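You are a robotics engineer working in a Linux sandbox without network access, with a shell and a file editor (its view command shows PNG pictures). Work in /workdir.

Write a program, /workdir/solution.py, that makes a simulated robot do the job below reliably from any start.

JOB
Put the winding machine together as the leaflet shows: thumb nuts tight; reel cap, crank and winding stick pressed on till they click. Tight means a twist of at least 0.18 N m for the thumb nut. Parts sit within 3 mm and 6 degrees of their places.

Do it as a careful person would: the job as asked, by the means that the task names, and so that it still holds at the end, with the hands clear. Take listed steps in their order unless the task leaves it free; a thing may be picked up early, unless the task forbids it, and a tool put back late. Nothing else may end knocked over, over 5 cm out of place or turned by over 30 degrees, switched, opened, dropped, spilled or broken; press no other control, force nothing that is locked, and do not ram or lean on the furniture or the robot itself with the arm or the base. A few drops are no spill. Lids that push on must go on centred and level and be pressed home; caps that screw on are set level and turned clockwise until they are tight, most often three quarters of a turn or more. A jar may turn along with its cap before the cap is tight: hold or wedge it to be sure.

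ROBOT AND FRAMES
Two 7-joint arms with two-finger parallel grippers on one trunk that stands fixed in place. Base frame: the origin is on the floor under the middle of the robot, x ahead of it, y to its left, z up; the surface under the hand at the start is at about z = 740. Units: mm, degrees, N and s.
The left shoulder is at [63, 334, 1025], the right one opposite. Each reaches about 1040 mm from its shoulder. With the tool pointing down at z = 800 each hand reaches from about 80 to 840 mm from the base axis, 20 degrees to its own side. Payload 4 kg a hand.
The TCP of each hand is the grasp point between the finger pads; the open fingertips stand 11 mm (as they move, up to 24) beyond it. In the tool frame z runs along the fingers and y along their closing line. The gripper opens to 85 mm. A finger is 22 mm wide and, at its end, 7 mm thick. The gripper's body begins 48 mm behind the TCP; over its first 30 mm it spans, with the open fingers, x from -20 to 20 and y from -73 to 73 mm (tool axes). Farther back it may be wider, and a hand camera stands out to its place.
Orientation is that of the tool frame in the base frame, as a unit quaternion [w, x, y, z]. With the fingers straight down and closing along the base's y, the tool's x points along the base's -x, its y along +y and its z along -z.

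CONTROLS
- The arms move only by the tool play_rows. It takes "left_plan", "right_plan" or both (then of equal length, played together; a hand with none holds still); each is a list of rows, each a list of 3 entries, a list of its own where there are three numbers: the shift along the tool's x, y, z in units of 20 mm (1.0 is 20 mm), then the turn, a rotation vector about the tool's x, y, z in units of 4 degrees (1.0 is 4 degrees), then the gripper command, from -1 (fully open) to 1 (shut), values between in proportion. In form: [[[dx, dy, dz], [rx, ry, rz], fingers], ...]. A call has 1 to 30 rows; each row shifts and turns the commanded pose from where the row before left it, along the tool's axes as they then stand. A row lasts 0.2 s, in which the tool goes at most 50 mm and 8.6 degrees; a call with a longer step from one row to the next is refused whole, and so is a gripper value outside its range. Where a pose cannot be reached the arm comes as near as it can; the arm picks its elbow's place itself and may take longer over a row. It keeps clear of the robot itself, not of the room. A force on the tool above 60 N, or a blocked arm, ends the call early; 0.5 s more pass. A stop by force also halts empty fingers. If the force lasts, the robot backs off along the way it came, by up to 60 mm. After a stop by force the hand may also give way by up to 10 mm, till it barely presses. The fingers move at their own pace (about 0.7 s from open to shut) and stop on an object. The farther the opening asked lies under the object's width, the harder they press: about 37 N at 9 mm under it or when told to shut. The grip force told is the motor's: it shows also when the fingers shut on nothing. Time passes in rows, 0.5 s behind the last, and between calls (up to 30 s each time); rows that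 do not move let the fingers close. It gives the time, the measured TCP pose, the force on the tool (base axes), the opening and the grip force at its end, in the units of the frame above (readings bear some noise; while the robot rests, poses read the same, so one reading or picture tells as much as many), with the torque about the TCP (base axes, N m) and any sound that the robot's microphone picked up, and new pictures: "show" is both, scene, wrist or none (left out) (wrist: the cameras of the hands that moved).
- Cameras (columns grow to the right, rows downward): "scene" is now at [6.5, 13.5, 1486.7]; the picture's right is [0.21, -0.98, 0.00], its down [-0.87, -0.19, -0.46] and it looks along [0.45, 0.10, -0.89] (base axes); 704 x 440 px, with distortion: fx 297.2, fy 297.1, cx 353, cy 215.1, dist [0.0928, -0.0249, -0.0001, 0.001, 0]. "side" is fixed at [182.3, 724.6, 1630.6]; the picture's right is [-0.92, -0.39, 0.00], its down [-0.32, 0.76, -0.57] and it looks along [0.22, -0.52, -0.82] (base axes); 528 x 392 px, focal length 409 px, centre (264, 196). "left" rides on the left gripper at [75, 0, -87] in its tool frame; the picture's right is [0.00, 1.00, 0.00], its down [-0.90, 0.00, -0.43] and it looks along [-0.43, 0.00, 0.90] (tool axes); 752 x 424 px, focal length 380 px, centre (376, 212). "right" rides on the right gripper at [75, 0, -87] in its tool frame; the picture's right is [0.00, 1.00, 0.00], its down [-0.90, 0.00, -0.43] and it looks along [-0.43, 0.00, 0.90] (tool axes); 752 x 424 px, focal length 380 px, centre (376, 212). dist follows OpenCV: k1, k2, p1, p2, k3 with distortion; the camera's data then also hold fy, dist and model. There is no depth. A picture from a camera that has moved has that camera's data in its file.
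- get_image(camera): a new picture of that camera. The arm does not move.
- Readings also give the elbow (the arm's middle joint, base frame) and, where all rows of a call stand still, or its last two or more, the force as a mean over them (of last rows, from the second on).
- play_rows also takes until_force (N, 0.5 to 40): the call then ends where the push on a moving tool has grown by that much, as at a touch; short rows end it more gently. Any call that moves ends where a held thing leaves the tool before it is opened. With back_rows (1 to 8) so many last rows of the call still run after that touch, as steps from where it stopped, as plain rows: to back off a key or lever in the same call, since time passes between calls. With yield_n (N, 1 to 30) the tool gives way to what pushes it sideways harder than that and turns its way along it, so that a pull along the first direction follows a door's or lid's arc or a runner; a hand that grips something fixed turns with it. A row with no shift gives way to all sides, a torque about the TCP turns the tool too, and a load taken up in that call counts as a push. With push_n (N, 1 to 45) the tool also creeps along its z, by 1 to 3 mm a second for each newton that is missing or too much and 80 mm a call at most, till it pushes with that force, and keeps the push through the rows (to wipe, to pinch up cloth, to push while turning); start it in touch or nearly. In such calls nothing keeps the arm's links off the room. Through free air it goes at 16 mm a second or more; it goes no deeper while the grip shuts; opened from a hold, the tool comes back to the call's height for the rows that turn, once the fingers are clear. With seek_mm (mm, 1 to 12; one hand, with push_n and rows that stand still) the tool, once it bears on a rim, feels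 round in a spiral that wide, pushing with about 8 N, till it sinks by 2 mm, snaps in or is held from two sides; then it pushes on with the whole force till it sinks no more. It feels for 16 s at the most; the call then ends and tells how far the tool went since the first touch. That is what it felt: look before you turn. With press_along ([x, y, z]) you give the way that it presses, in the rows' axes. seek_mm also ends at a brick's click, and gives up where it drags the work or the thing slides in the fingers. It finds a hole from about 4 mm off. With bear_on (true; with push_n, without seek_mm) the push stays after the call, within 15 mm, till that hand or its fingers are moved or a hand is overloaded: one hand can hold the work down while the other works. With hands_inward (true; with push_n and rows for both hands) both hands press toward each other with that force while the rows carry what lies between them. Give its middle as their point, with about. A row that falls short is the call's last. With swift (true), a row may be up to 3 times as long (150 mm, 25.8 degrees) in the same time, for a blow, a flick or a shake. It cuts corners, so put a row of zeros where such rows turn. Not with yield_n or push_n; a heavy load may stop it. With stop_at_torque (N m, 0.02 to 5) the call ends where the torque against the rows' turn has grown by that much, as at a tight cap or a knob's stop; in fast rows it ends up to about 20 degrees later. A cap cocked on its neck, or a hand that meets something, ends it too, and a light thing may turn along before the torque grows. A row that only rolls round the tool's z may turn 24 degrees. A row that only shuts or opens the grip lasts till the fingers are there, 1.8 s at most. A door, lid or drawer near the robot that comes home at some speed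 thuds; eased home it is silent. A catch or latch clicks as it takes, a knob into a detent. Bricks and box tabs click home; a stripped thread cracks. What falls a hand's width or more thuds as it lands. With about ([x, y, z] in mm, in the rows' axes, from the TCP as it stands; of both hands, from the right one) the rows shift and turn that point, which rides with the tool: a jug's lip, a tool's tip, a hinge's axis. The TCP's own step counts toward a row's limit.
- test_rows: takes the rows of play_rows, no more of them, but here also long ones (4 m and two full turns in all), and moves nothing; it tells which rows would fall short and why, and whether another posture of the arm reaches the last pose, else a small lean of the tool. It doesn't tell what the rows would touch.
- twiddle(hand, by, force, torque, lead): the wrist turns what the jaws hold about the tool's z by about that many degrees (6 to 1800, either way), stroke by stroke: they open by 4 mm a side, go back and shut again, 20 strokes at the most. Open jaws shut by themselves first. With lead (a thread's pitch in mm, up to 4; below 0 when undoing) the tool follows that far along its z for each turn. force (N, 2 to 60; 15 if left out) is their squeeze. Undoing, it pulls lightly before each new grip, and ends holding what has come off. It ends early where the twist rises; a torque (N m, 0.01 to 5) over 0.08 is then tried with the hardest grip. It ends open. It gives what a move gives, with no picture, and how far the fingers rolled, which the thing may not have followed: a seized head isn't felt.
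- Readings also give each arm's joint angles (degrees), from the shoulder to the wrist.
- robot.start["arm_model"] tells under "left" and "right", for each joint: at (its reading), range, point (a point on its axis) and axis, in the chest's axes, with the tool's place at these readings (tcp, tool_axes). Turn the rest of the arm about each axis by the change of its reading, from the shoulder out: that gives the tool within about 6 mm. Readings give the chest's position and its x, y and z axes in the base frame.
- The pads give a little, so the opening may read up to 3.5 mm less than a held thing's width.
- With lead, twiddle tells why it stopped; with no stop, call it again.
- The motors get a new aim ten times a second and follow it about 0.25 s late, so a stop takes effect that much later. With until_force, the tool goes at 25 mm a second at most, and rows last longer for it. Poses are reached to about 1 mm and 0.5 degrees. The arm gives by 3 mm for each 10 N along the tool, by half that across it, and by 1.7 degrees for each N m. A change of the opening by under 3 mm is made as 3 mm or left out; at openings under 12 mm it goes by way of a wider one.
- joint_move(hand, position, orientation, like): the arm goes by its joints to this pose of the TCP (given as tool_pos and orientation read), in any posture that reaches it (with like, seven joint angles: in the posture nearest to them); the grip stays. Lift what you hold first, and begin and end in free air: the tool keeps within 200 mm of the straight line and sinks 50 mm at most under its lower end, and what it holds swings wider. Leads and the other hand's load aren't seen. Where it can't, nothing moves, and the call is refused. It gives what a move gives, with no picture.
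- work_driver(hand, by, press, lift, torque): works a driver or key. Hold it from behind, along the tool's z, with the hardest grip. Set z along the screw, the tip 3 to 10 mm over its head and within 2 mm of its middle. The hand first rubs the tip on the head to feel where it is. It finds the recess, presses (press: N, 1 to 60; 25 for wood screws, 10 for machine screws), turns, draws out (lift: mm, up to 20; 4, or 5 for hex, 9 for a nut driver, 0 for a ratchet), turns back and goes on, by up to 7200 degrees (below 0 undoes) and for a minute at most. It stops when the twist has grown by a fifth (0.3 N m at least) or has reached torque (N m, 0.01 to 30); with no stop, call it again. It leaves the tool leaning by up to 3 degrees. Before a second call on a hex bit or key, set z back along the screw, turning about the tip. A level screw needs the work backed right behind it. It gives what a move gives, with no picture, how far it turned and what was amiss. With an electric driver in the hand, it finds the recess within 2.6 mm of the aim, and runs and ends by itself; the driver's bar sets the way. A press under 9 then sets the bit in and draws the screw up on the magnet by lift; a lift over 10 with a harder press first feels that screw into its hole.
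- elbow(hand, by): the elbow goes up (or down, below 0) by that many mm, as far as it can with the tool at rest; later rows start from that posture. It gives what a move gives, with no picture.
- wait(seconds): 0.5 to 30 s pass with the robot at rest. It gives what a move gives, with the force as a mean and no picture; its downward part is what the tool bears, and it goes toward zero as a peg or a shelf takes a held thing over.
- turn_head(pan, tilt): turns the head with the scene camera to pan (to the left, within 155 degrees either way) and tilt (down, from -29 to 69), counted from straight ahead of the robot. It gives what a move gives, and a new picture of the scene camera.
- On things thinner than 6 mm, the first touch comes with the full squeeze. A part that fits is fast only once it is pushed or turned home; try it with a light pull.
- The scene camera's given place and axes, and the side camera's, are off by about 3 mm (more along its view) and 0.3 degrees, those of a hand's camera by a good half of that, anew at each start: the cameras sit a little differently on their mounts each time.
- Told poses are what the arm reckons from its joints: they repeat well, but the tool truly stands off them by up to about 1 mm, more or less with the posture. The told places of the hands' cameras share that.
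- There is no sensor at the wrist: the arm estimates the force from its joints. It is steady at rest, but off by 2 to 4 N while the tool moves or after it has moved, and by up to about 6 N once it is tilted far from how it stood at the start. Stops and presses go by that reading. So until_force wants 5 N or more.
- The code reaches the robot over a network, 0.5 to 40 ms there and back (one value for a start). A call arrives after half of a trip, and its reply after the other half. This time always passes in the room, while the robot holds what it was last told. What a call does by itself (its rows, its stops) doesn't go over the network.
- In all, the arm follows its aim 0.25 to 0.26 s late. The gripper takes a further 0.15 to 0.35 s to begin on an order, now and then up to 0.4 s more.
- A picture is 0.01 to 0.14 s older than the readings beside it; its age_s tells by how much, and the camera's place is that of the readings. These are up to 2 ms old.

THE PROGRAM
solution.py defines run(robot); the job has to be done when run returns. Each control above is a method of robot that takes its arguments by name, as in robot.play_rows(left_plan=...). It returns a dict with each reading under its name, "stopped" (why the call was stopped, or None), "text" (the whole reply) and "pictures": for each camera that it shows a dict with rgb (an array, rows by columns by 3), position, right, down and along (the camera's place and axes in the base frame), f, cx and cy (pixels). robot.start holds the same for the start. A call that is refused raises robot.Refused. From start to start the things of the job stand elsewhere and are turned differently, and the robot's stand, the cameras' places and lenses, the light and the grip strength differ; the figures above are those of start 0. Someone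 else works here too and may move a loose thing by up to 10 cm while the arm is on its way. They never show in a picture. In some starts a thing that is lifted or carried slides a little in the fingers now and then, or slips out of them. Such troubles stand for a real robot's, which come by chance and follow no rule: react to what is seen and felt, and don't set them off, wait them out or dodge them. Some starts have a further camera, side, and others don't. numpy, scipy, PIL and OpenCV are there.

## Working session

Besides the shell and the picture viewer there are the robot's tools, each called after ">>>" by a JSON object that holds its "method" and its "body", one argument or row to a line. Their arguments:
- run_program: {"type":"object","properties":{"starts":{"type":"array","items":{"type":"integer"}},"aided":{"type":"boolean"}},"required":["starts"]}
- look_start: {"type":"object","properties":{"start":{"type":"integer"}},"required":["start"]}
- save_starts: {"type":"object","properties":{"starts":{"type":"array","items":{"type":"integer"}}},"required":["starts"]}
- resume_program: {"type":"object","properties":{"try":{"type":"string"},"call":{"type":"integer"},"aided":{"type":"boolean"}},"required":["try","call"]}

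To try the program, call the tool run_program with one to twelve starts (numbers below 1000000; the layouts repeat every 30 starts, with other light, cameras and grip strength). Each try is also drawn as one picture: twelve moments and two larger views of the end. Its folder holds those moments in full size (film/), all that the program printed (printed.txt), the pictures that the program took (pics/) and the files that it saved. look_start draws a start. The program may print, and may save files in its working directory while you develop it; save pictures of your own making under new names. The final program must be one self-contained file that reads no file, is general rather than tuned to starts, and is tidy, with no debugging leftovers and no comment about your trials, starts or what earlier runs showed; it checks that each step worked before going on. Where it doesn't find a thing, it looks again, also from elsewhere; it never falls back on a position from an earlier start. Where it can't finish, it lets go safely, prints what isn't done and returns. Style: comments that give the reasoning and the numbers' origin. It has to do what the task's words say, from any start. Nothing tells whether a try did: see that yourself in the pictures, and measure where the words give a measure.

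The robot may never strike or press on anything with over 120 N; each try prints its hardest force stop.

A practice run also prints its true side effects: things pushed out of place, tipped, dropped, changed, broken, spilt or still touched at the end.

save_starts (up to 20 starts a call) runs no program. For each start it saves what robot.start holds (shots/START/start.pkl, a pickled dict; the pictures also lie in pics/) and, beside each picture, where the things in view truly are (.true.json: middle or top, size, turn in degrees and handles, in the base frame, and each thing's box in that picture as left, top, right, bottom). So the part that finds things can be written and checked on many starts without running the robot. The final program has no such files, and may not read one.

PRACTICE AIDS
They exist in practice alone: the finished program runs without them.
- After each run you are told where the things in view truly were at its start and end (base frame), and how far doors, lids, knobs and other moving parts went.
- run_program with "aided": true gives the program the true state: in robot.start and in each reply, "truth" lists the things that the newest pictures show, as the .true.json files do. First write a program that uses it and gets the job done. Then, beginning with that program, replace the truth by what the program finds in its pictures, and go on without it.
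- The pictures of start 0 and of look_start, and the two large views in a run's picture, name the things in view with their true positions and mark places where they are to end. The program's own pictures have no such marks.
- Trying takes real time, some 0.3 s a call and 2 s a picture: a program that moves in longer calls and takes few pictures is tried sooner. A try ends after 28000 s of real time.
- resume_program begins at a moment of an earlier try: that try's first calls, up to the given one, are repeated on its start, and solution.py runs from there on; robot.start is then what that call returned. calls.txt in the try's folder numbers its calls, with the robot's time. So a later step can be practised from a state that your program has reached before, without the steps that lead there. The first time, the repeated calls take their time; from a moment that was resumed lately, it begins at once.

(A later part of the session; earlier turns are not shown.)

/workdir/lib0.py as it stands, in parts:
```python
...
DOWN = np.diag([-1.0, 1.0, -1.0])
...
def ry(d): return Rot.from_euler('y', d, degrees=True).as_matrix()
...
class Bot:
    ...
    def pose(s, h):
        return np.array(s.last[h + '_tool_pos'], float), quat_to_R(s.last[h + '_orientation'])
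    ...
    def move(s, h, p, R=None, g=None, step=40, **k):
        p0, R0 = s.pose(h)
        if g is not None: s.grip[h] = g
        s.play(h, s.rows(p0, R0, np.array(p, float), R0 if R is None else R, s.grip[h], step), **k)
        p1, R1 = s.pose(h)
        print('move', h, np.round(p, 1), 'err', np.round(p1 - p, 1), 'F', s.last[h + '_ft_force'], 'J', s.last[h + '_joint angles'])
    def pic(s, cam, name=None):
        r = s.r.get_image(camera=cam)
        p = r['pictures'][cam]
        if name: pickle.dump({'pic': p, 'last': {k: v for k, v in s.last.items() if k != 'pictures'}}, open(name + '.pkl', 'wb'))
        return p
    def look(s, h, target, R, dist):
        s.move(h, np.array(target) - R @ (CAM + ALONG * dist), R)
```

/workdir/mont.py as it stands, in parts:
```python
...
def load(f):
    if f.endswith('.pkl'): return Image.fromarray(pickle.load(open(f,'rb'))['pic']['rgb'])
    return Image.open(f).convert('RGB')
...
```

```bash
cd /workdir; cat $(ls -d runs/* | tail -1)/printed.txt | cut -c1-900
```

```text
move right [ 450 -250  900] err [-0.3  0.1 -0.5] F [-2.1, -0.4, 1.5] J [14.4, 22.3, 4.2, 108.4, -2.4, 49.6, 171.2]
arr t 2.4 [ 449.7 -249.9  899.5] [0.23 0.23 0.11] F [-2.1, -0.4, 1.5] w 85.2 0.0 None
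wait t 3.4 [ 450.  -249.9  900.3] [0.11 0.11 0.11] F [-1.9, -0.1, 1.2] w 85.2 0.0 None
wait t 4.4 [ 450.  -250.   900.2] [0.11 0.11 0.11] F [-1.9, -0.1, 1.2] w 85.2 0.0 None
wait t 5.4 [ 450.  -249.9  900.2] [0.11 0.11 0.11] F [-1.8, 0.0, 1.3] w 85.2 0.1 None
zero t 6.1 [ 450.  -249.9  900.2] [0.11 0.11 0.11] F [-1.9, 0.0, 1.2] w 85.2 0.1 None
zero t 6.8 [ 450.  -249.9  900.2] [0.11 0.11 0.11] F [-1.9, -0.1, 1.2] w 85.2 0.0 None
zero t 7.5 [ 450.  -249.9  900.2] [0.11 0.11 0.11] F [-1.9, -0.1, 1.2] w 85.2 0.0 None
dx0.2 t 8.3 [ 450.1 -249.9  900.3] [0.   0.11 0.11] F [-1.9, 0.7, 0.8] w 85.2 0.1 None
dx0.2 t 9.0 [ 450.1 -249.9  900.3] [0.11 0.11 0.  ] F [-1.7, 0.4, 0.8] w 85.2 0.1 None
dx0.2 t 9.7 [ 450.1 -250.   900.1] [0.11 0.11 0.11] F [-1.6, 0.3, 0.8] w 85.2 0.1 None
dx0.5 t 10.4 [ 449.  -250.3  900. ] [0.11 0.11 0.11] F [-1.2, 0.0, 1.0] w 85.2 0.0 None
dx-0.5 t 11.1 [ 449.1 -250.3  900.1] [0.11 0.11 0.11] F [-1.3, 0.1, 1.0] w 85.2 0.0 None
dx-0.2 t 11.8 [ 450.1 -250.   900.1] [0.11 0.11 0.11] F [-1.6, -0.1, 1.0] w 85.2 0.1 None
dx-0.2 t 12.5 [ 450. -250.  900.] [0.11 0.11 0.11] F [-1.5, -0.1, 1.0] w 85.2 0.1 None
move right [ 500 -200  850] err [-0.2  0.2 -0.8] F [-1.8, -0.6, 0.1] J [14.2, 33.6, -3.2, 100.2, 2.6, 46.3, 161.4]
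arr t 13.8 [ 499.8 -199.8  849.2] [-0.11  0.    0.  ] F [-1.8, -0.6, 0.1] w 85.2 0.0 None
wait t 14.8 [ 499.8 -199.9  849.7] [ 0.   -0.11  0.  ] F [-1.5, -0.4, 0.2] w 85.2 0.1 None
move right [ 500 -200  850] err [-0.2  0.  -0.3] F [-1.5, -0.4, 0.1] J [14.1, 33.4, -3.2, 100.4, 2.5, 46.2, 161.4]
again t 15.5 [ 499.8 -200.   849.7] [ 0.   -0.11  0.  ] F [-1.5, -0.4, 0.1] w 85.2 0.0 None
move right [ 500 -200  850] err [-0.1 -0.1  0.9] F [-1.6, -0.5, -0.1] J [14.1, 33.3, -3.3, 100.3, 2.5, 46.3, 161.4]
again t 16.2 [ 499.9 -200.1  850.9] [ 0.   -0.11  0.  ] F [-1.6, -0.5, -0.1] w 85.2 0.1 None
move right [ 400 -100  900] err [0.5 0.4 0.2] F [-2.0, 0.8, 1.2] J [29.5, 24.1, -6.0, 105.5, 3.2, 50.9, 142.9]
arr t 17.7 [400.5 -99.6 900.2] [-0.23  0.23  0.  ] F [-2.0, 0.8, 1.2] w 85.2 0.0 None
wait t 18.7 [400.9 -99.8 899.8] [-0.23  0.34  0.  ] F [-2.0, 0.8, 1.2] w 85.2 0.2 None
move right [ 400 -100  900] err [-0.3 -0.1  0.2] F [-2.2, 0.4, 0.6] J [29.6, 23.8, -6.0, 106.1, 3.3, 50.2, 142.7]
again t 19.4 [ 399.7 -100.1  900.2] [ 0.   -0.23  0.  ] F [-2.2, 0.4, 0.6] w 85.2 0.1 None
move right [ 400 -100  900] err [-0.3 -0.2  0.3] F [-2.1, 0.5, 0.5] J [29.6, 23.8, -6.0, 106.1, 3.3, 50.2, 142.7]
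again t 20.1 [ 399.7 -100.2  900.3] [ 0.   -0.23  0.  ] F [-2.1, 0.5, 0.5] w 85.2 0.1 None
move right [350  50 850] err [0.4 1.  0. ] F [-2.6, 0.4, 1.1] J [48.8, 35.9, -5.8, 95.5, 4.5, 49.2, 123.4]
arr t 21.6 [350.4  51.  850. ] [-0.34  0.23 -0.23] F [-2.6, 0.4, 1.1] w 85.2 0.0 None
wait t 22.6 [350.   50.6 850.2] [ 0.    0.46 -0.11] F [-2.0, 0.1, 1.0] w 85.2 0.0 None
move right [350  50 850] err [ 0.4 -0.2  0.1] F [-1.4, 0.3, 1.7] J [48.6, 35.4, -5.8, 96.4, 4.5, 48.2, 123.5]
again t 23.4 [350.4  49.8 850.1] [ 0.23 -0.11 -0.11] F [-1.4, 0.3, 1.7] w 85.2 0.0 None
move right [350  50 850] err [ 0.4 -0.2 -0.3] F [-1.5, 0.3, 1.6] J [48.6, 35.5, -5.8, 96.4, 4.5, 48.2, 123.5]
again t 24.1 [350.4  49.8 849.7] [ 0.11 -0.11 -0.11] F [-1.5, 0.3, 1.6] w 85.2 0.1 None
move right [350  50 775] err [ 0.3 -0.3  0.6] F [-2.4, 1.2, 1.6] J [49.8, 43.2, -4.2, 98.8, 4.6, 38.6, 123.9]
g-1 t 26.3 [349.3  49.5 775.4] [-0.46  0.34  0.34] F [-2.9, 1.4, 1.0] w 85.2 0.1 None
STOP stopped in row 28 (right hand): the force on the tool changed by as much as was asked; the commanded pose now lies on the row's line, as far along as the tool got
touch t 32.3 [349.2  50.2 751. ] [-0.34  0.23  0.34] F [-3.2, 0.2, 3.4] w 85.2 0.3 stopped in row 28 (right hand): the force on the tool changed by as much as was asked; the commanded pose now lies on the row's line, as far along as the tool got
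wait t 33.4 [349.3  49.  751.2] [-0.46  0.34  0.34] F [-3.3, 1.0, 2.2] w 85.2 0.3 None
zero t 34.1 [349.3  49.  751.2] [-0.46  0.34  0.34] F [-3.3, 0.9, 2.3] w 85.2 0.0 None
move right [350  50 775] err [ 0.2  0.4 -0.1] F [-0.5, 1.8, 2.7] J [49.4, 43.0, -4.7, 99.6, 5.2, 37.3, 122.8]
g-0.5 t 36.6 [350.1  50.3 774.7] [ 0.23 -0.11 -0.23] F [-0.5, 1.7, 2.6] w 64.3 0.1 None
STOP stopped in row 21 (right hand): the force on the tool changed by as much as was asked; the commanded pose now lies on the row's line, as far along as the tool got
touch t 41.4 [350.   50.6 758. ] [ 0.11 -0.11 -0.23] F [-1.9, -0.1, 3.0] w 64.3 0.0 stopped in row 21 (right hand): the force on the tool changed by as much as was asked; the commanded pose now lies on the row's line, as far along as the tool got
wait t 42.4 [350.   50.6 758. ] [ 0.23 -0.11 -0.23] F [-1.9, -0.3, 2.7] w 64.3 0.1 None
zero t 43.1 [350.   50.6 758. ] [ 0.23 -0.11 -0.23] F [-1.9, -0.3, 2.8] w 64.3 0.3 None
move right [350  50 775] err [ 0.  -0.1  0.2] F [-1.9, -0.1, 1.7] J [49.1, 42.9, -5.1, 99.6, 5.8, 37.4, 122.4]
g0 t 45.6 [349.9  49.8 775. ] [ 0.23 -0.11 -0.11] F [-1.9, -0.1, 1.7] w 42.5 0.1 None
STOP stopped in row 17 (right hand): the force on the tool changed by as much as was asked; the commanded pose now lies on the row's line, as far along as the tool got
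touch t 49.5 [350.   49.8 762.3] [ 0.11 -0.11 -0.23] F [-2.0, -0.3, 2.6] w 42.5 0.7 stopped in row 17 (right hand): the force on the tool changed by as much as was asked; the commanded pose now lies on the row's line, as far along as the tool got
t: 49.5
left_tool_pos: [485.9, 396.3, 1109.8]
left_orientation: [0.0, 0.0, 1.0, 0.0]
left_ft_force: [-0.1, 0.1, -0.5]
left_torque: [-0.07, 0.03, 0.09]
left_grip_width: 85.2
left_finger_force: 0.0
left_joint angles: [34.8, 25.5, 71.1, 77.2, -24.1, 93.6, -147.2]
left_elbow: [219.1, 231.0, 1402.2]
right_tool_pos: [350.0, 49.8, 762.3]
right_orientation: [0.001, 0.002, 1.0, 0.001]
right_ft_force: [-2.0, -0.3, 2.6]
right_torque: [0.03, -0.35, -0.07]
right_grip_width: 42.5
right_finger_force: 0.7
right_joint angles: [49.2, 44.5, -5.1, 99.8, 6.2, 35.9, 122.0]
right_elbow: [256.1, -111.0, 1325.9]
right joints allow a turn about the tool's z of: [360.0, -100.0]
chest position: [0.1, -0.1, 1024.7]
chest axes: [[1.0, 0.0, 0.0], [0.0, 1.0, 0.0], [0.0, 0.0, 1.0]]
head pan, tilt: [12.1, 62.3]
stopped in row 17 (right hand): the force on the tool changed by as much as was asked; the commanded pose now lies on the row's line, as far along as the tool got
wait t 50.6 [350.   50.  762.4] [ 0.11 -0.11 -0.11] F [-1.9, -0.2, 2.1] w 42.5 0.7 None
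zero t 51.3 [350.   50.  762.4] [ 0.11 -0.11 -0.11] F [-1.9, -0.1, 2.1] w 42.5 0.1 None
move right [350  50 775] err [ 0.1  0.1 -0.1] F [-1.4, 0.5, 1.5] J [48.9, 43.1, -5.6, 99.4, 6.3, 37.7, 122.4]
g0.4 t 53.8 [350.   50.1 774.8] [0.   0.   0.34] F [-1.4, 0.5, 1.5] w 25.2 0.0 None
STOP stopped in row 14 (right hand): the force on the tool changed by as much as was asked; the commanded pose now lies on the row's line, as far along as the tool got
touch t 57.2 [350.2  50.4 764. ] [0.   0.   0.34] F [-2.3, 0.8, 2.5] w 25.7 0.4 stopped in row 14 (right hand): the force on the tool changed by as much as was asked; the commanded pose now lies on the row's line, as far along as the tool got
wait t 58.2 [350.3  50.5 764. ] [0.   0.   0.34] F [-2.2, 0.9, 1.8] w 25.7 0.1 None
zero t 58.9 [350.3  50.5 764. ] [0.   0.   0.34] F [-2.3, 0.9, 1.8] w 25.7 0.1 None
move right [350  50 775] err [ 0.  -0.4  0. ] F [-2.1, 0.6, 1.3] J [48.7, 43.1, -5.8, 99.5, 6.5, 37.7, 121.7]
g0.8 t 61.5 [350.   49.5 775. ] [ 0.    0.   -0.11] F [-2.1, 0.5, 1.3] w 8.9 0.0 None
STOP stopped in row 13 (right hand): the force on the tool changed by as much as was asked; the commanded pose now lies on the row's line, as far along as the tool got
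touch t 64.6 [350.1  50.  764.3] [ 0.    0.   -0.11] F [-2.1, 0.2, 2.0] w 8.9 0.2 stopped in row 13 (right hand): the force on the tool changed by as much as was asked; the commanded pose now lies on the row's line, as far along as the tool got
wait t 65.6 [350.1  50.1 764.3] [ 0.    0.   -0.11] F [-2.1, 0.3, 1.7] w 8.9 0.0 None
zero t 66.3 [350.1  50.1 764.3] [ 0.    0.   -0.11] F [-2.0, 0.3, 1.7] w 8.9 0.1 None
move right [350  50 775] err [-0.4  0.  -0.2] F [-1.9, 2.2, 0.5] J [48.6, 43.1, -6.1, 99.5, 6.8, 37.7, 121.5]
g1 t 68.8 [349.6  49.9 774.7] [ 0.    0.   -0.11] F [-1.9, 2.2, 0.6] w 0.0 30.2 None
STOP stopped in row 14 (right hand): the force on the tool changed by as much as was asked; the commanded pose now lies on the row's line, as far along as the tool got
touch t 72.2 [349.5  49.3 763.9] [ 0.    0.   -0.11] F [-2.9, 1.9, 2.6] w 0.0 30.2 stopped in row 14 (right hand): the force on the tool changed by as much as was asked; the commanded pose now lies on the row's line, as far along as the tool got
wait t 73.2 [349.6  49.4 764. ] [ 0.    0.   -0.11] F [-2.8, 2.1, 2.1] w 0.0 29.5 None
zero t 73.9 [349.6  49.4 764. ] [ 0.    0.   -0.11] F [-2.8, 2.1, 2.2] w 0.0 29.2 None
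move right [350  50 900] err [0.2 0.4 0.7] F [-2.1, 0.2, 0.2] J [47.2, 31.5, -8.2, 92.5, 5.3, 56.3, 122.9]
{'stopped': None, 'text': 'right hand would fall short: row 1 (row 1: joint 4 at its end (1 is at the shoulder); short by 47.0 mm and 0.0 degrees; no clear posture reaches the last pose from here; it does with the tool turned by [21.0, -21.0, 0.0] degrees about the base axes)', 'right hand would fall short': 'row 1 (row 1: joint 4 at its end (1 is at the shoulder); short by 47.0 mm and 0.0 degrees; no clear posture reaches the last pose from here; it does with the tool turned by [21.0, -21.0, 0.0] degrees about the base axes)', 'pictures': {}}
{'stopped': None, 't': 75.4, 'left_tool_pos': [486.0, 396.3, 1109.8], 'left_orientation': [0.0, 0.0, 1.0, 0.0], 'left_ft_force': [-0.1, -0.1, -0.4], 'left_torque': [0.03, -0.08, 0.14], 'left_grip_width': 85.2, 'left_finger_force': 0.1, 'left_joint angles': [34.8, 25.5, 71.1, 77.2, -24.1, 93.6, -147.2], 'left_elbow': [219.1, 231.0, 1402.2], 'right_tool_pos': [350.2, 50.4, 900.7], 'right_orientation': [0.001, -0.001, 1.0, -0.001], 'right_ft_force': [-2.1, 0.2, 0.2], 'right_torque': [0.08, -0.32, -0.11], 'right_grip_width': 85.2, 'right_finger_force': 0.0, 'right_joint angles': [47.2, 31.5, -8.2, 92.5, 5.3, 56.3, 122.9], 'right_elbow': [212.9, -172.9, 1384.0], "right joints allow a turn about the tool's z of": [360.0, -100.0], 'chest position': [0.1, -0.1, 1024.7], 'chest axes': [[1.0, 0.0, 0.0], [0.0, 1.0, 0.0], [0.0, 0.0, 1.0]], 'head pan, tilt': [12.1, 62.3]}
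move right [400   0 900] err [-0.5 -0.  -0.9] F [-1.6, 1.6, 1.0] J [38.3, 31.1, -8.6, 93.8, 5.3, 55.5, 131.5]
move right [ 300    0 1200] err [ 1.4  0.8 -1.1] F [-1.6, -0.6, 2.6] J [79.9, 4.9, -15.6, 101.7, 60.6, 86.9, 72.7]
move right [ 300    0 1200] err [ 0.1 -0.4 -0.3] F [-1.4, 0.1, 2.1] J [80.2, 4.7, -15.8, 102.3, 61.1, 87.0, 72.8]
```

```bash
cd /workdir
cat lib0.py > solution.py; cat >> solution.py <<'E'

def run(robot):
    b = Bot(robot)
    def shot(h, name):
        b.last = robot.wait(seconds=0.5); b.pic(h, name)
    T = {}
    for t in robot.start['truth']: T.setdefault(t['name'], []).append(np.array(t['centre']))
    print(robot.start['truth'])
    h = 'right'
    b.move('left', [500, 380, 1000], DOWN)
    R = ry(-45) @ DOWN
    st = T['hand crank'][0] + np.array([0, 75, 0])
    for name, c, d in (('crank', T['hand crank'][0], 170), ('stick', st + [0, 0, 20], 170)):
        b.look(h, c + [0, 0, 25], R, d); shot(h, name + '_s')
    b.move(h, b.pose(h)[0] + [0, 0, 80], DOWN)
    for name, c in (('crank', T['hand crank'][0]), ('stick', st), ('drive', T['drive wheel'][0]), ('spindle', T['spindle wheel'][0]), ('idler', T['idler wheel'][0]), ('bar', T['bridge bar'][0])):
        z = 850 if name in ('stick', 'crank') else 825
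        b.move(h, b.pose(h)[0] * [1, 1, 0] + [0, 0, 860], DOWN)
        b.move(h, [c[0] + 40, c[1], 860], DOWN); b.move(h, [c[0] + 40, c[1], z], DOWN); shot(h, name + '_t')
    b.move(h, b.pose(h)[0] + [0, 0, 80], DOWN)
    R = ry(-30) @ DOWN
    for name, c in (('drive', T['drive wheel'][0]), ('idler', T['idler wheel'][0])):
        b.look(h, c + [0, -20, 15], R, 170); shot(h, name + '_s')
    b.move(h, [450, -350, 1000], DOWN)
    h = 'left'
    R = ry(-45) @ DOWN
    for name in ('thumb nut', 'tension spring', 'tension disc', 'guide roller', 'reel cap', 'strip reel', 'spacer sleeve'):
        c = max(T[name], key=lambda c: c[2] - c[0] * 1e-3)
        b.look(h, c + [0, 0, 25], R, 135); shot(h, name.split()[-1] + '_s')
    b.move(h, b.pose(h)[0] + [0, 0, 80], DOWN)
    for name in ('thumb nut', 'tension spring', 'tension disc', 'guide roller', 'reel cap', 'strip reel', 'spacer sleeve'):
        c = max(T[name], key=lambda c: c[2] - c[0] * 1e-3)
        b.move(h, [c[0] + 40, c[1], 795], DOWN); shot(h, name.split()[-1] + '_t')
E
```

```text
(no output)
```

>>> {"method": "run_program", "body": {
  "starts": [23],
  "aided": true
}}

```text
start 23: the program ran to its end; ended at 90 s after 89 calls; force stops 0; side effects: none; picture: runs/005_start23/film.png
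truly, at the start (base frame, mm): drive wheel middle [586.0, -366.0, 768.0], turned -86.0 degrees; idler wheel middle [481.0, -402.0, 752.0], turned -107.0 degrees; spindle wheel middle [576.0, -216.0, 768.0], turned -86.0 degrees; spacer sleeve middle [682.0, 290.0, 755.0], turned -90.0 degrees; spacer sleeve middle [682.0, 230.0, 755.0], turned -90.0 degrees; bridge bar middle [671.0, -286.0, 761.0], turned -86.0 degrees; tension disc middle [675.0, 483.0, 744.0], turned 27.0 degrees; tension disc middle [617.0, 230.0, 749.0], turned -90.0 degrees; tension spring middle [557.0, 230.0, 753.0], turned -90.0 degrees; strip reel middle [662.0, 380.0, 758.0], turned -90.0 degrees; guide roller middle [491.0, 333.0, 757.0], turned 17.0 degrees; thumb nut middle [604.0, 485.0, 747.0], turned -87.0 degrees; thumb nut middle [505.0, 480.0, 747.0], turned -51.0 degrees; thumb nut middle [497.0, 230.0, 752.0], turned -90.0 degrees; reel cap middle [582.0, 380.0, 753.0], turned -90.0 degrees; hand crank middle [492.0, -313.0, 763.0], turned -86.0 degrees
truly, at the end (base frame, mm): drive wheel middle [586.0, -366.0, 768.0], turned -86.0 degrees; idler wheel middle [481.0, -402.0, 752.0], turned -107.0 degrees; spindle wheel middle [576.0, -216.0, 768.0], turned -86.0 degrees; spacer sleeve middle [682.0, 290.0, 755.0], turned -90.0 degrees; spacer sleeve middle [682.0, 230.0, 755.0], turned -90.0 degrees; bridge bar middle [671.0, -286.0, 761.0], turned -86.0 degrees; tension disc middle [675.0, 483.0, 744.0], turned 27.0 degrees; tension disc middle [617.0, 230.0, 749.0], turned -90.0 degrees; tension spring middle [557.0, 230.0, 753.0], turned -90.0 degrees; strip reel middle [662.0, 380.0, 758.0], turned -90.0 degrees; guide roller middle [491.0, 333.0, 757.0], turned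 17.0 degrees; thumb nut middle [604.0, 485.0, 747.0], turned -87.0 degrees; thumb nut middle [505.0, 480.0, 747.0], turned -51.0 degrees; thumb nut middle [497.0, 230.0, 752.0], turned -90.0 degrees; reel cap middle [582.0, 380.0, 753.0], turned -90.0 degrees; hand crank middle [492.0, -313.0, 763.0], turned -86.0 degrees
, 58.9, 154.6]
move right [ 711. -286.  860.] err [ 0.2 -2.6 -0.3] F [3.6, -1.8, -0.3] J [-11.1, 63.4, -46.2, 48.4, 40.9, 80.6, 157.9]
move right [ 711. -286.  825.] err [-0.6  1.5 -0.6] F [2.4, -1.5, 2.2] J [-11.5, 65.9, -46.8, 51.0, 43.2, 77.0, 155.9]
move right [ 710.5 -283.9  904.4] err [ 0.5 -0.4  0.2] F [0.6, -1.3, -0.4] J [-10.0, 61.4, -47.7, 43.9, 40.6, 86.4, 159.1]
move right [ 554.4 -386.   841.5] err [-0.6  0.8 -0.9] F [2.4, -1.3, 0.8] J [-39.3, 37.0, -41.5, 123.5, 103.5, 18.6, 90.9]
move right [ 449.4 -422.   825.5] err [-0.2 -0.2 -0.4] F [3.7, -1.2, 0.0] J [-60.3, 40.0, -54.3, 140.5, 129.5, 27.1, 75.0]
move right [ 450 -350 1000] err [-0.7  0.2  0.7] F [2.1, -1.0, -1.3] J [36.7, 17.7, 52.3, 100.6, 165.1, -69.0, 19.3]
move left [484.3 230.  813.7] err [0.8 4.4 7.4] F [-0.5, 0.7, -0.2] J [-22.4, 80.8, -84.9, 144.9, 125.4, 102.8, 58.9]
move left [544.3 230.  814.7] err [ 0.9  1.3 -0.3] F [-0.1, 0.8, 0.2] J [-25.6, 79.6, -79.7, 135.8, 131.9, 93.0, 66.1]
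move left [604.3 230.  810.7] err [ 0.2  0.3 -0.6] F [-0.4, 0.7, 1.0] J [-27.9, 80.3, -79.1, 125.5, 133.1, 84.5, 75.2]
move left [478.3 333.  818.7] err [ 33.1 -25.9  -2.2] F [-0.3, 1.1, 0.3] J [-40.8, 85.9, -85.6, 145.2, 134.9, 95.6, 75.7]
move left [569.3 380.  814.7] err [ 0.2 -1.2 -0.6] F [-0.6, -0.1, 0.3] J [-56.4, 86.5, -86.1, 133.7, 134.7, 77.2, 95.4]
move left [649.3 380.  819.7] err [-0.1  1.2 -0.1] F [-1.2, 0.8, 0.2] J [-52.4, 86.1, -86.3, 119.4, 132.3, 70.2, 103.2]
move left [669.3 290.  816.7] err [ 0.2  0.6 -0.1] F [-0.2, 0.7, -1.0] J [-37.9, 86.4, -85.9, 115.9, 133.7, 77.7, 95.0]
move left [669.4 290.5 896.6] err [ 0.4 -0.3  0.3] F [-1.1, 1.4, 0.9] J [-20.7, 75.5, -95.0, 58.2, 79.9, 102.1, 140.6]
move left [537. 230. 795.] err [ 0.6 -0.1 -0.8] F [-1.0, 1.5, 0.5] J [-26.4, 82.5, -92.9, 95.7, 82.5, 91.7, 110.6]
move left [597. 230. 795.] err [1.2 0.6 0. ] F [0.2, 1.0, 0.7] J [-22.4, 83.1, -92.0, 81.5, 83.3, 93.2, 120.3]
move left [657. 230. 795.] err [-0.9 -1.   0. ] F [-0.5, 1.5, -0.8] J [-17.5, 83.5, -91.1, 66.8, 84.3, 93.8, 130.9]
move left [531. 333. 795.] err [ 0.6 -1.1 -0.8] F [-0.2, 1.3, 0.3] J [-39.5, 83.1, -93.9, 98.6, 82.3, 92.6, 120.3]
move left [622. 380. 795.] err [-0.4  0.   0.6] F [-1.3, 1.1, 0.3] J [-36.6, 83.8, -92.7, 77.9, 84.5, 93.9, 138.2]
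move left [702. 380. 795.] err [ 0.3 -0.1 -0.6] F [-0.9, 1.9, -0.3] J [-26.8, 84.3, -91.4, 55.0, 86.1, 94.5, 151.8]
move left [722. 290. 795.] err [-0.8  1.1 -0.1] F [-0.5, 1.1, 0.0] J [-16.2, 84.2, -90.8, 48.3, 86.3, 94.7, 147.9]
```

```bash
cd /workdir; cat > crop.py <<'E'
import sys,pickle,numpy as np
from PIL import Image
def crops(fs,box,sc,cols,gain=1.4,out='/tmp/m.png'):
    ims=[]
    for f in fs:
        a=pickle.load(open(f,'rb'))['pic']['rgb'][::-1,::-1].astype(float)
        m=Image.fromarray(np.clip(a*gain,0,255).astype('uint8')).crop(box)
        ims.append(m.resize((m.width*sc,m.height*sc),Image.BICUBIC))
    w,h=ims[0].size
    W=Image.new('RGB',(w*cols,h*((len(ims)+cols-1)//cols)))
    for i,m in enumerate(ims): W.paste(m,((i%cols)*w,(i//cols)*h))
    W.save(out)
E
python3 -c "
from crop import *
d='runs/005_start23/'
crops([d+n+'_s.pkl' for n in 'crank stick drive idler nut spring disc roller cap reel sleeve'.split()],(276,160,476,340),2,4)
crops([d+n+'_t.pkl' for n in 'crank stick drive spindle idler bar nut spring disc roller cap reel sleeve'.split()],(276,170,476,370),2,5,out='/tmp/m2.png')
"; head -20 runs/005_start23/printed.txt | tail -19 | cut -c1-150
```

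```text
move left [ 500  380 1000] err [ 0.1 -0.6  0.8] F [-0.6, 1.4, 0.3] J [-40.3, 29.3, -52.6, 88.5, 23.8, 73.9, 164.6]
move right [ 446.3 -313.   836.4] err [13.6 29.5 32.9] F [2.4, -0.4, -0.4] J [-21.5, 26.4, -43.5, 144.8, 129.7, 34.1, 40.5]
move right [ 446.3 -238.   856.4] err [ 13.4 -44.5  13.4] F [2.5, 0.2, 0.8] J [-29.2, 31.6, -55.8, 145.1, 124.2, 41.6, 47.4]
move right [ 459.6 -282.2  949.7] err [-0.1  1.2  0.6] F [3.1, -1.4, 0.5] J [-34.6, 31.9, -61.9, 101.1, 30.2, 66.0, 143.2]
move right [ 459.5 -281.   860. ] err [ 0.4 -0.9 -0.6] F [3.6, 0.0, 1.7] J [-28.6, 38.7, -53.8, 109.2, 39.8, 52.9, 135.1]
move right [ 532. -313.  860.] err [ 0.5 -1.2  0.1] F [2.6, -1.0, 1.1] J [-29.3, 45.3, -52.3, 95.7, 40.5, 59.6, 143.6]
move right [ 532. -313.  850.] err [-0.6  0.9  0. ] F [1.1, -2.9, -0.6] J [-28.7, 46.0, -51.5, 96.6, 41.4, 58.1, 142.7]
move right [ 531.6 -312.3  860. ] err [ 0.  -0.1 -0.1] F [2.4, -1.3, 0.6] J [-28.4, 45.3, -51.9, 95.5, 40.6, 60.1, 143.1]
move right [ 532. -238.  860.] err [ 0.4 -0.6 -0.3] F [3.0, -1.9, -0.6] J [-19.0, 45.7, -51.0, 94.0, 40.2, 60.1, 135.6]
move right [ 532. -238.  850.] err [-0.9  0.7  0.6] F [1.6, -2.1, -0.1] J [-19.0, 46.6, -50.7, 94.4, 40.3, 59.0, 135.2]
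move right [ 531.2 -237.5  860. ] err [ 0.7  0.6 -0.1] F [2.6, -2.4, -0.4] J [-18.8, 45.9, -51.1, 93.7, 39.9, 60.5, 135.8]
move right [ 626. -366.  860.] err [-0.2  0.2  0.8] F [3.1, -0.6, 1.4] J [-27.3, 54.0, -49.6, 74.5, 41.3, 69.3, 155.6]
move right [ 626. -366.  825.] err [-0.4 -1.5 -0.5] F [2.7, -2.9, -1.9] J [-27.0, 56.7, -48.0, 76.2, 42.9, 65.7, 154.5]
move right [ 625.6 -367.4  860. ] err [-0.1 -0.3 -0.4] F [3.1, -2.5, 0.0] J [-27.4, 54.1, -49.4, 74.6, 41.2, 69.2, 156.2]
move right [ 616. -216.  860.] err [-0.2  0.1 -0.5] F [1.4, -2.0, 1.0] J [-11.6, 54.2, -49.0, 73.8, 40.8, 69.8, 140.8]
move right [ 616. -216.  825.] err [0.3 0.2 0.8] F [2.5, 0.6, 3.9] J [-11.5, 56.6, -47.7, 75.9, 42.5, 65.8, 140.0]
move right [ 616.3 -215.9  860. ] err [-0.2  0.  -0.2] F [3.3, -1.4, 0.3] J [-11.7, 54.1, -48.8, 74.0, 40.5, 69.5, 141.0]
move right [ 521. -402.  860.] err [-0.1  0.7  0.7] F [1.3, -3.1, 1.2] J [-40.6, 44.8, -52.6, 97.0, 40.5, 59.0, 154.1]
move right [ 521. -402.  825.] err [-0.3 -0.6 -1.6] F [1.2, -2.0, 1.7] J [-38.7, 47.9, -49.5, 98.6, 43.7, 55.1, 151.6]
```

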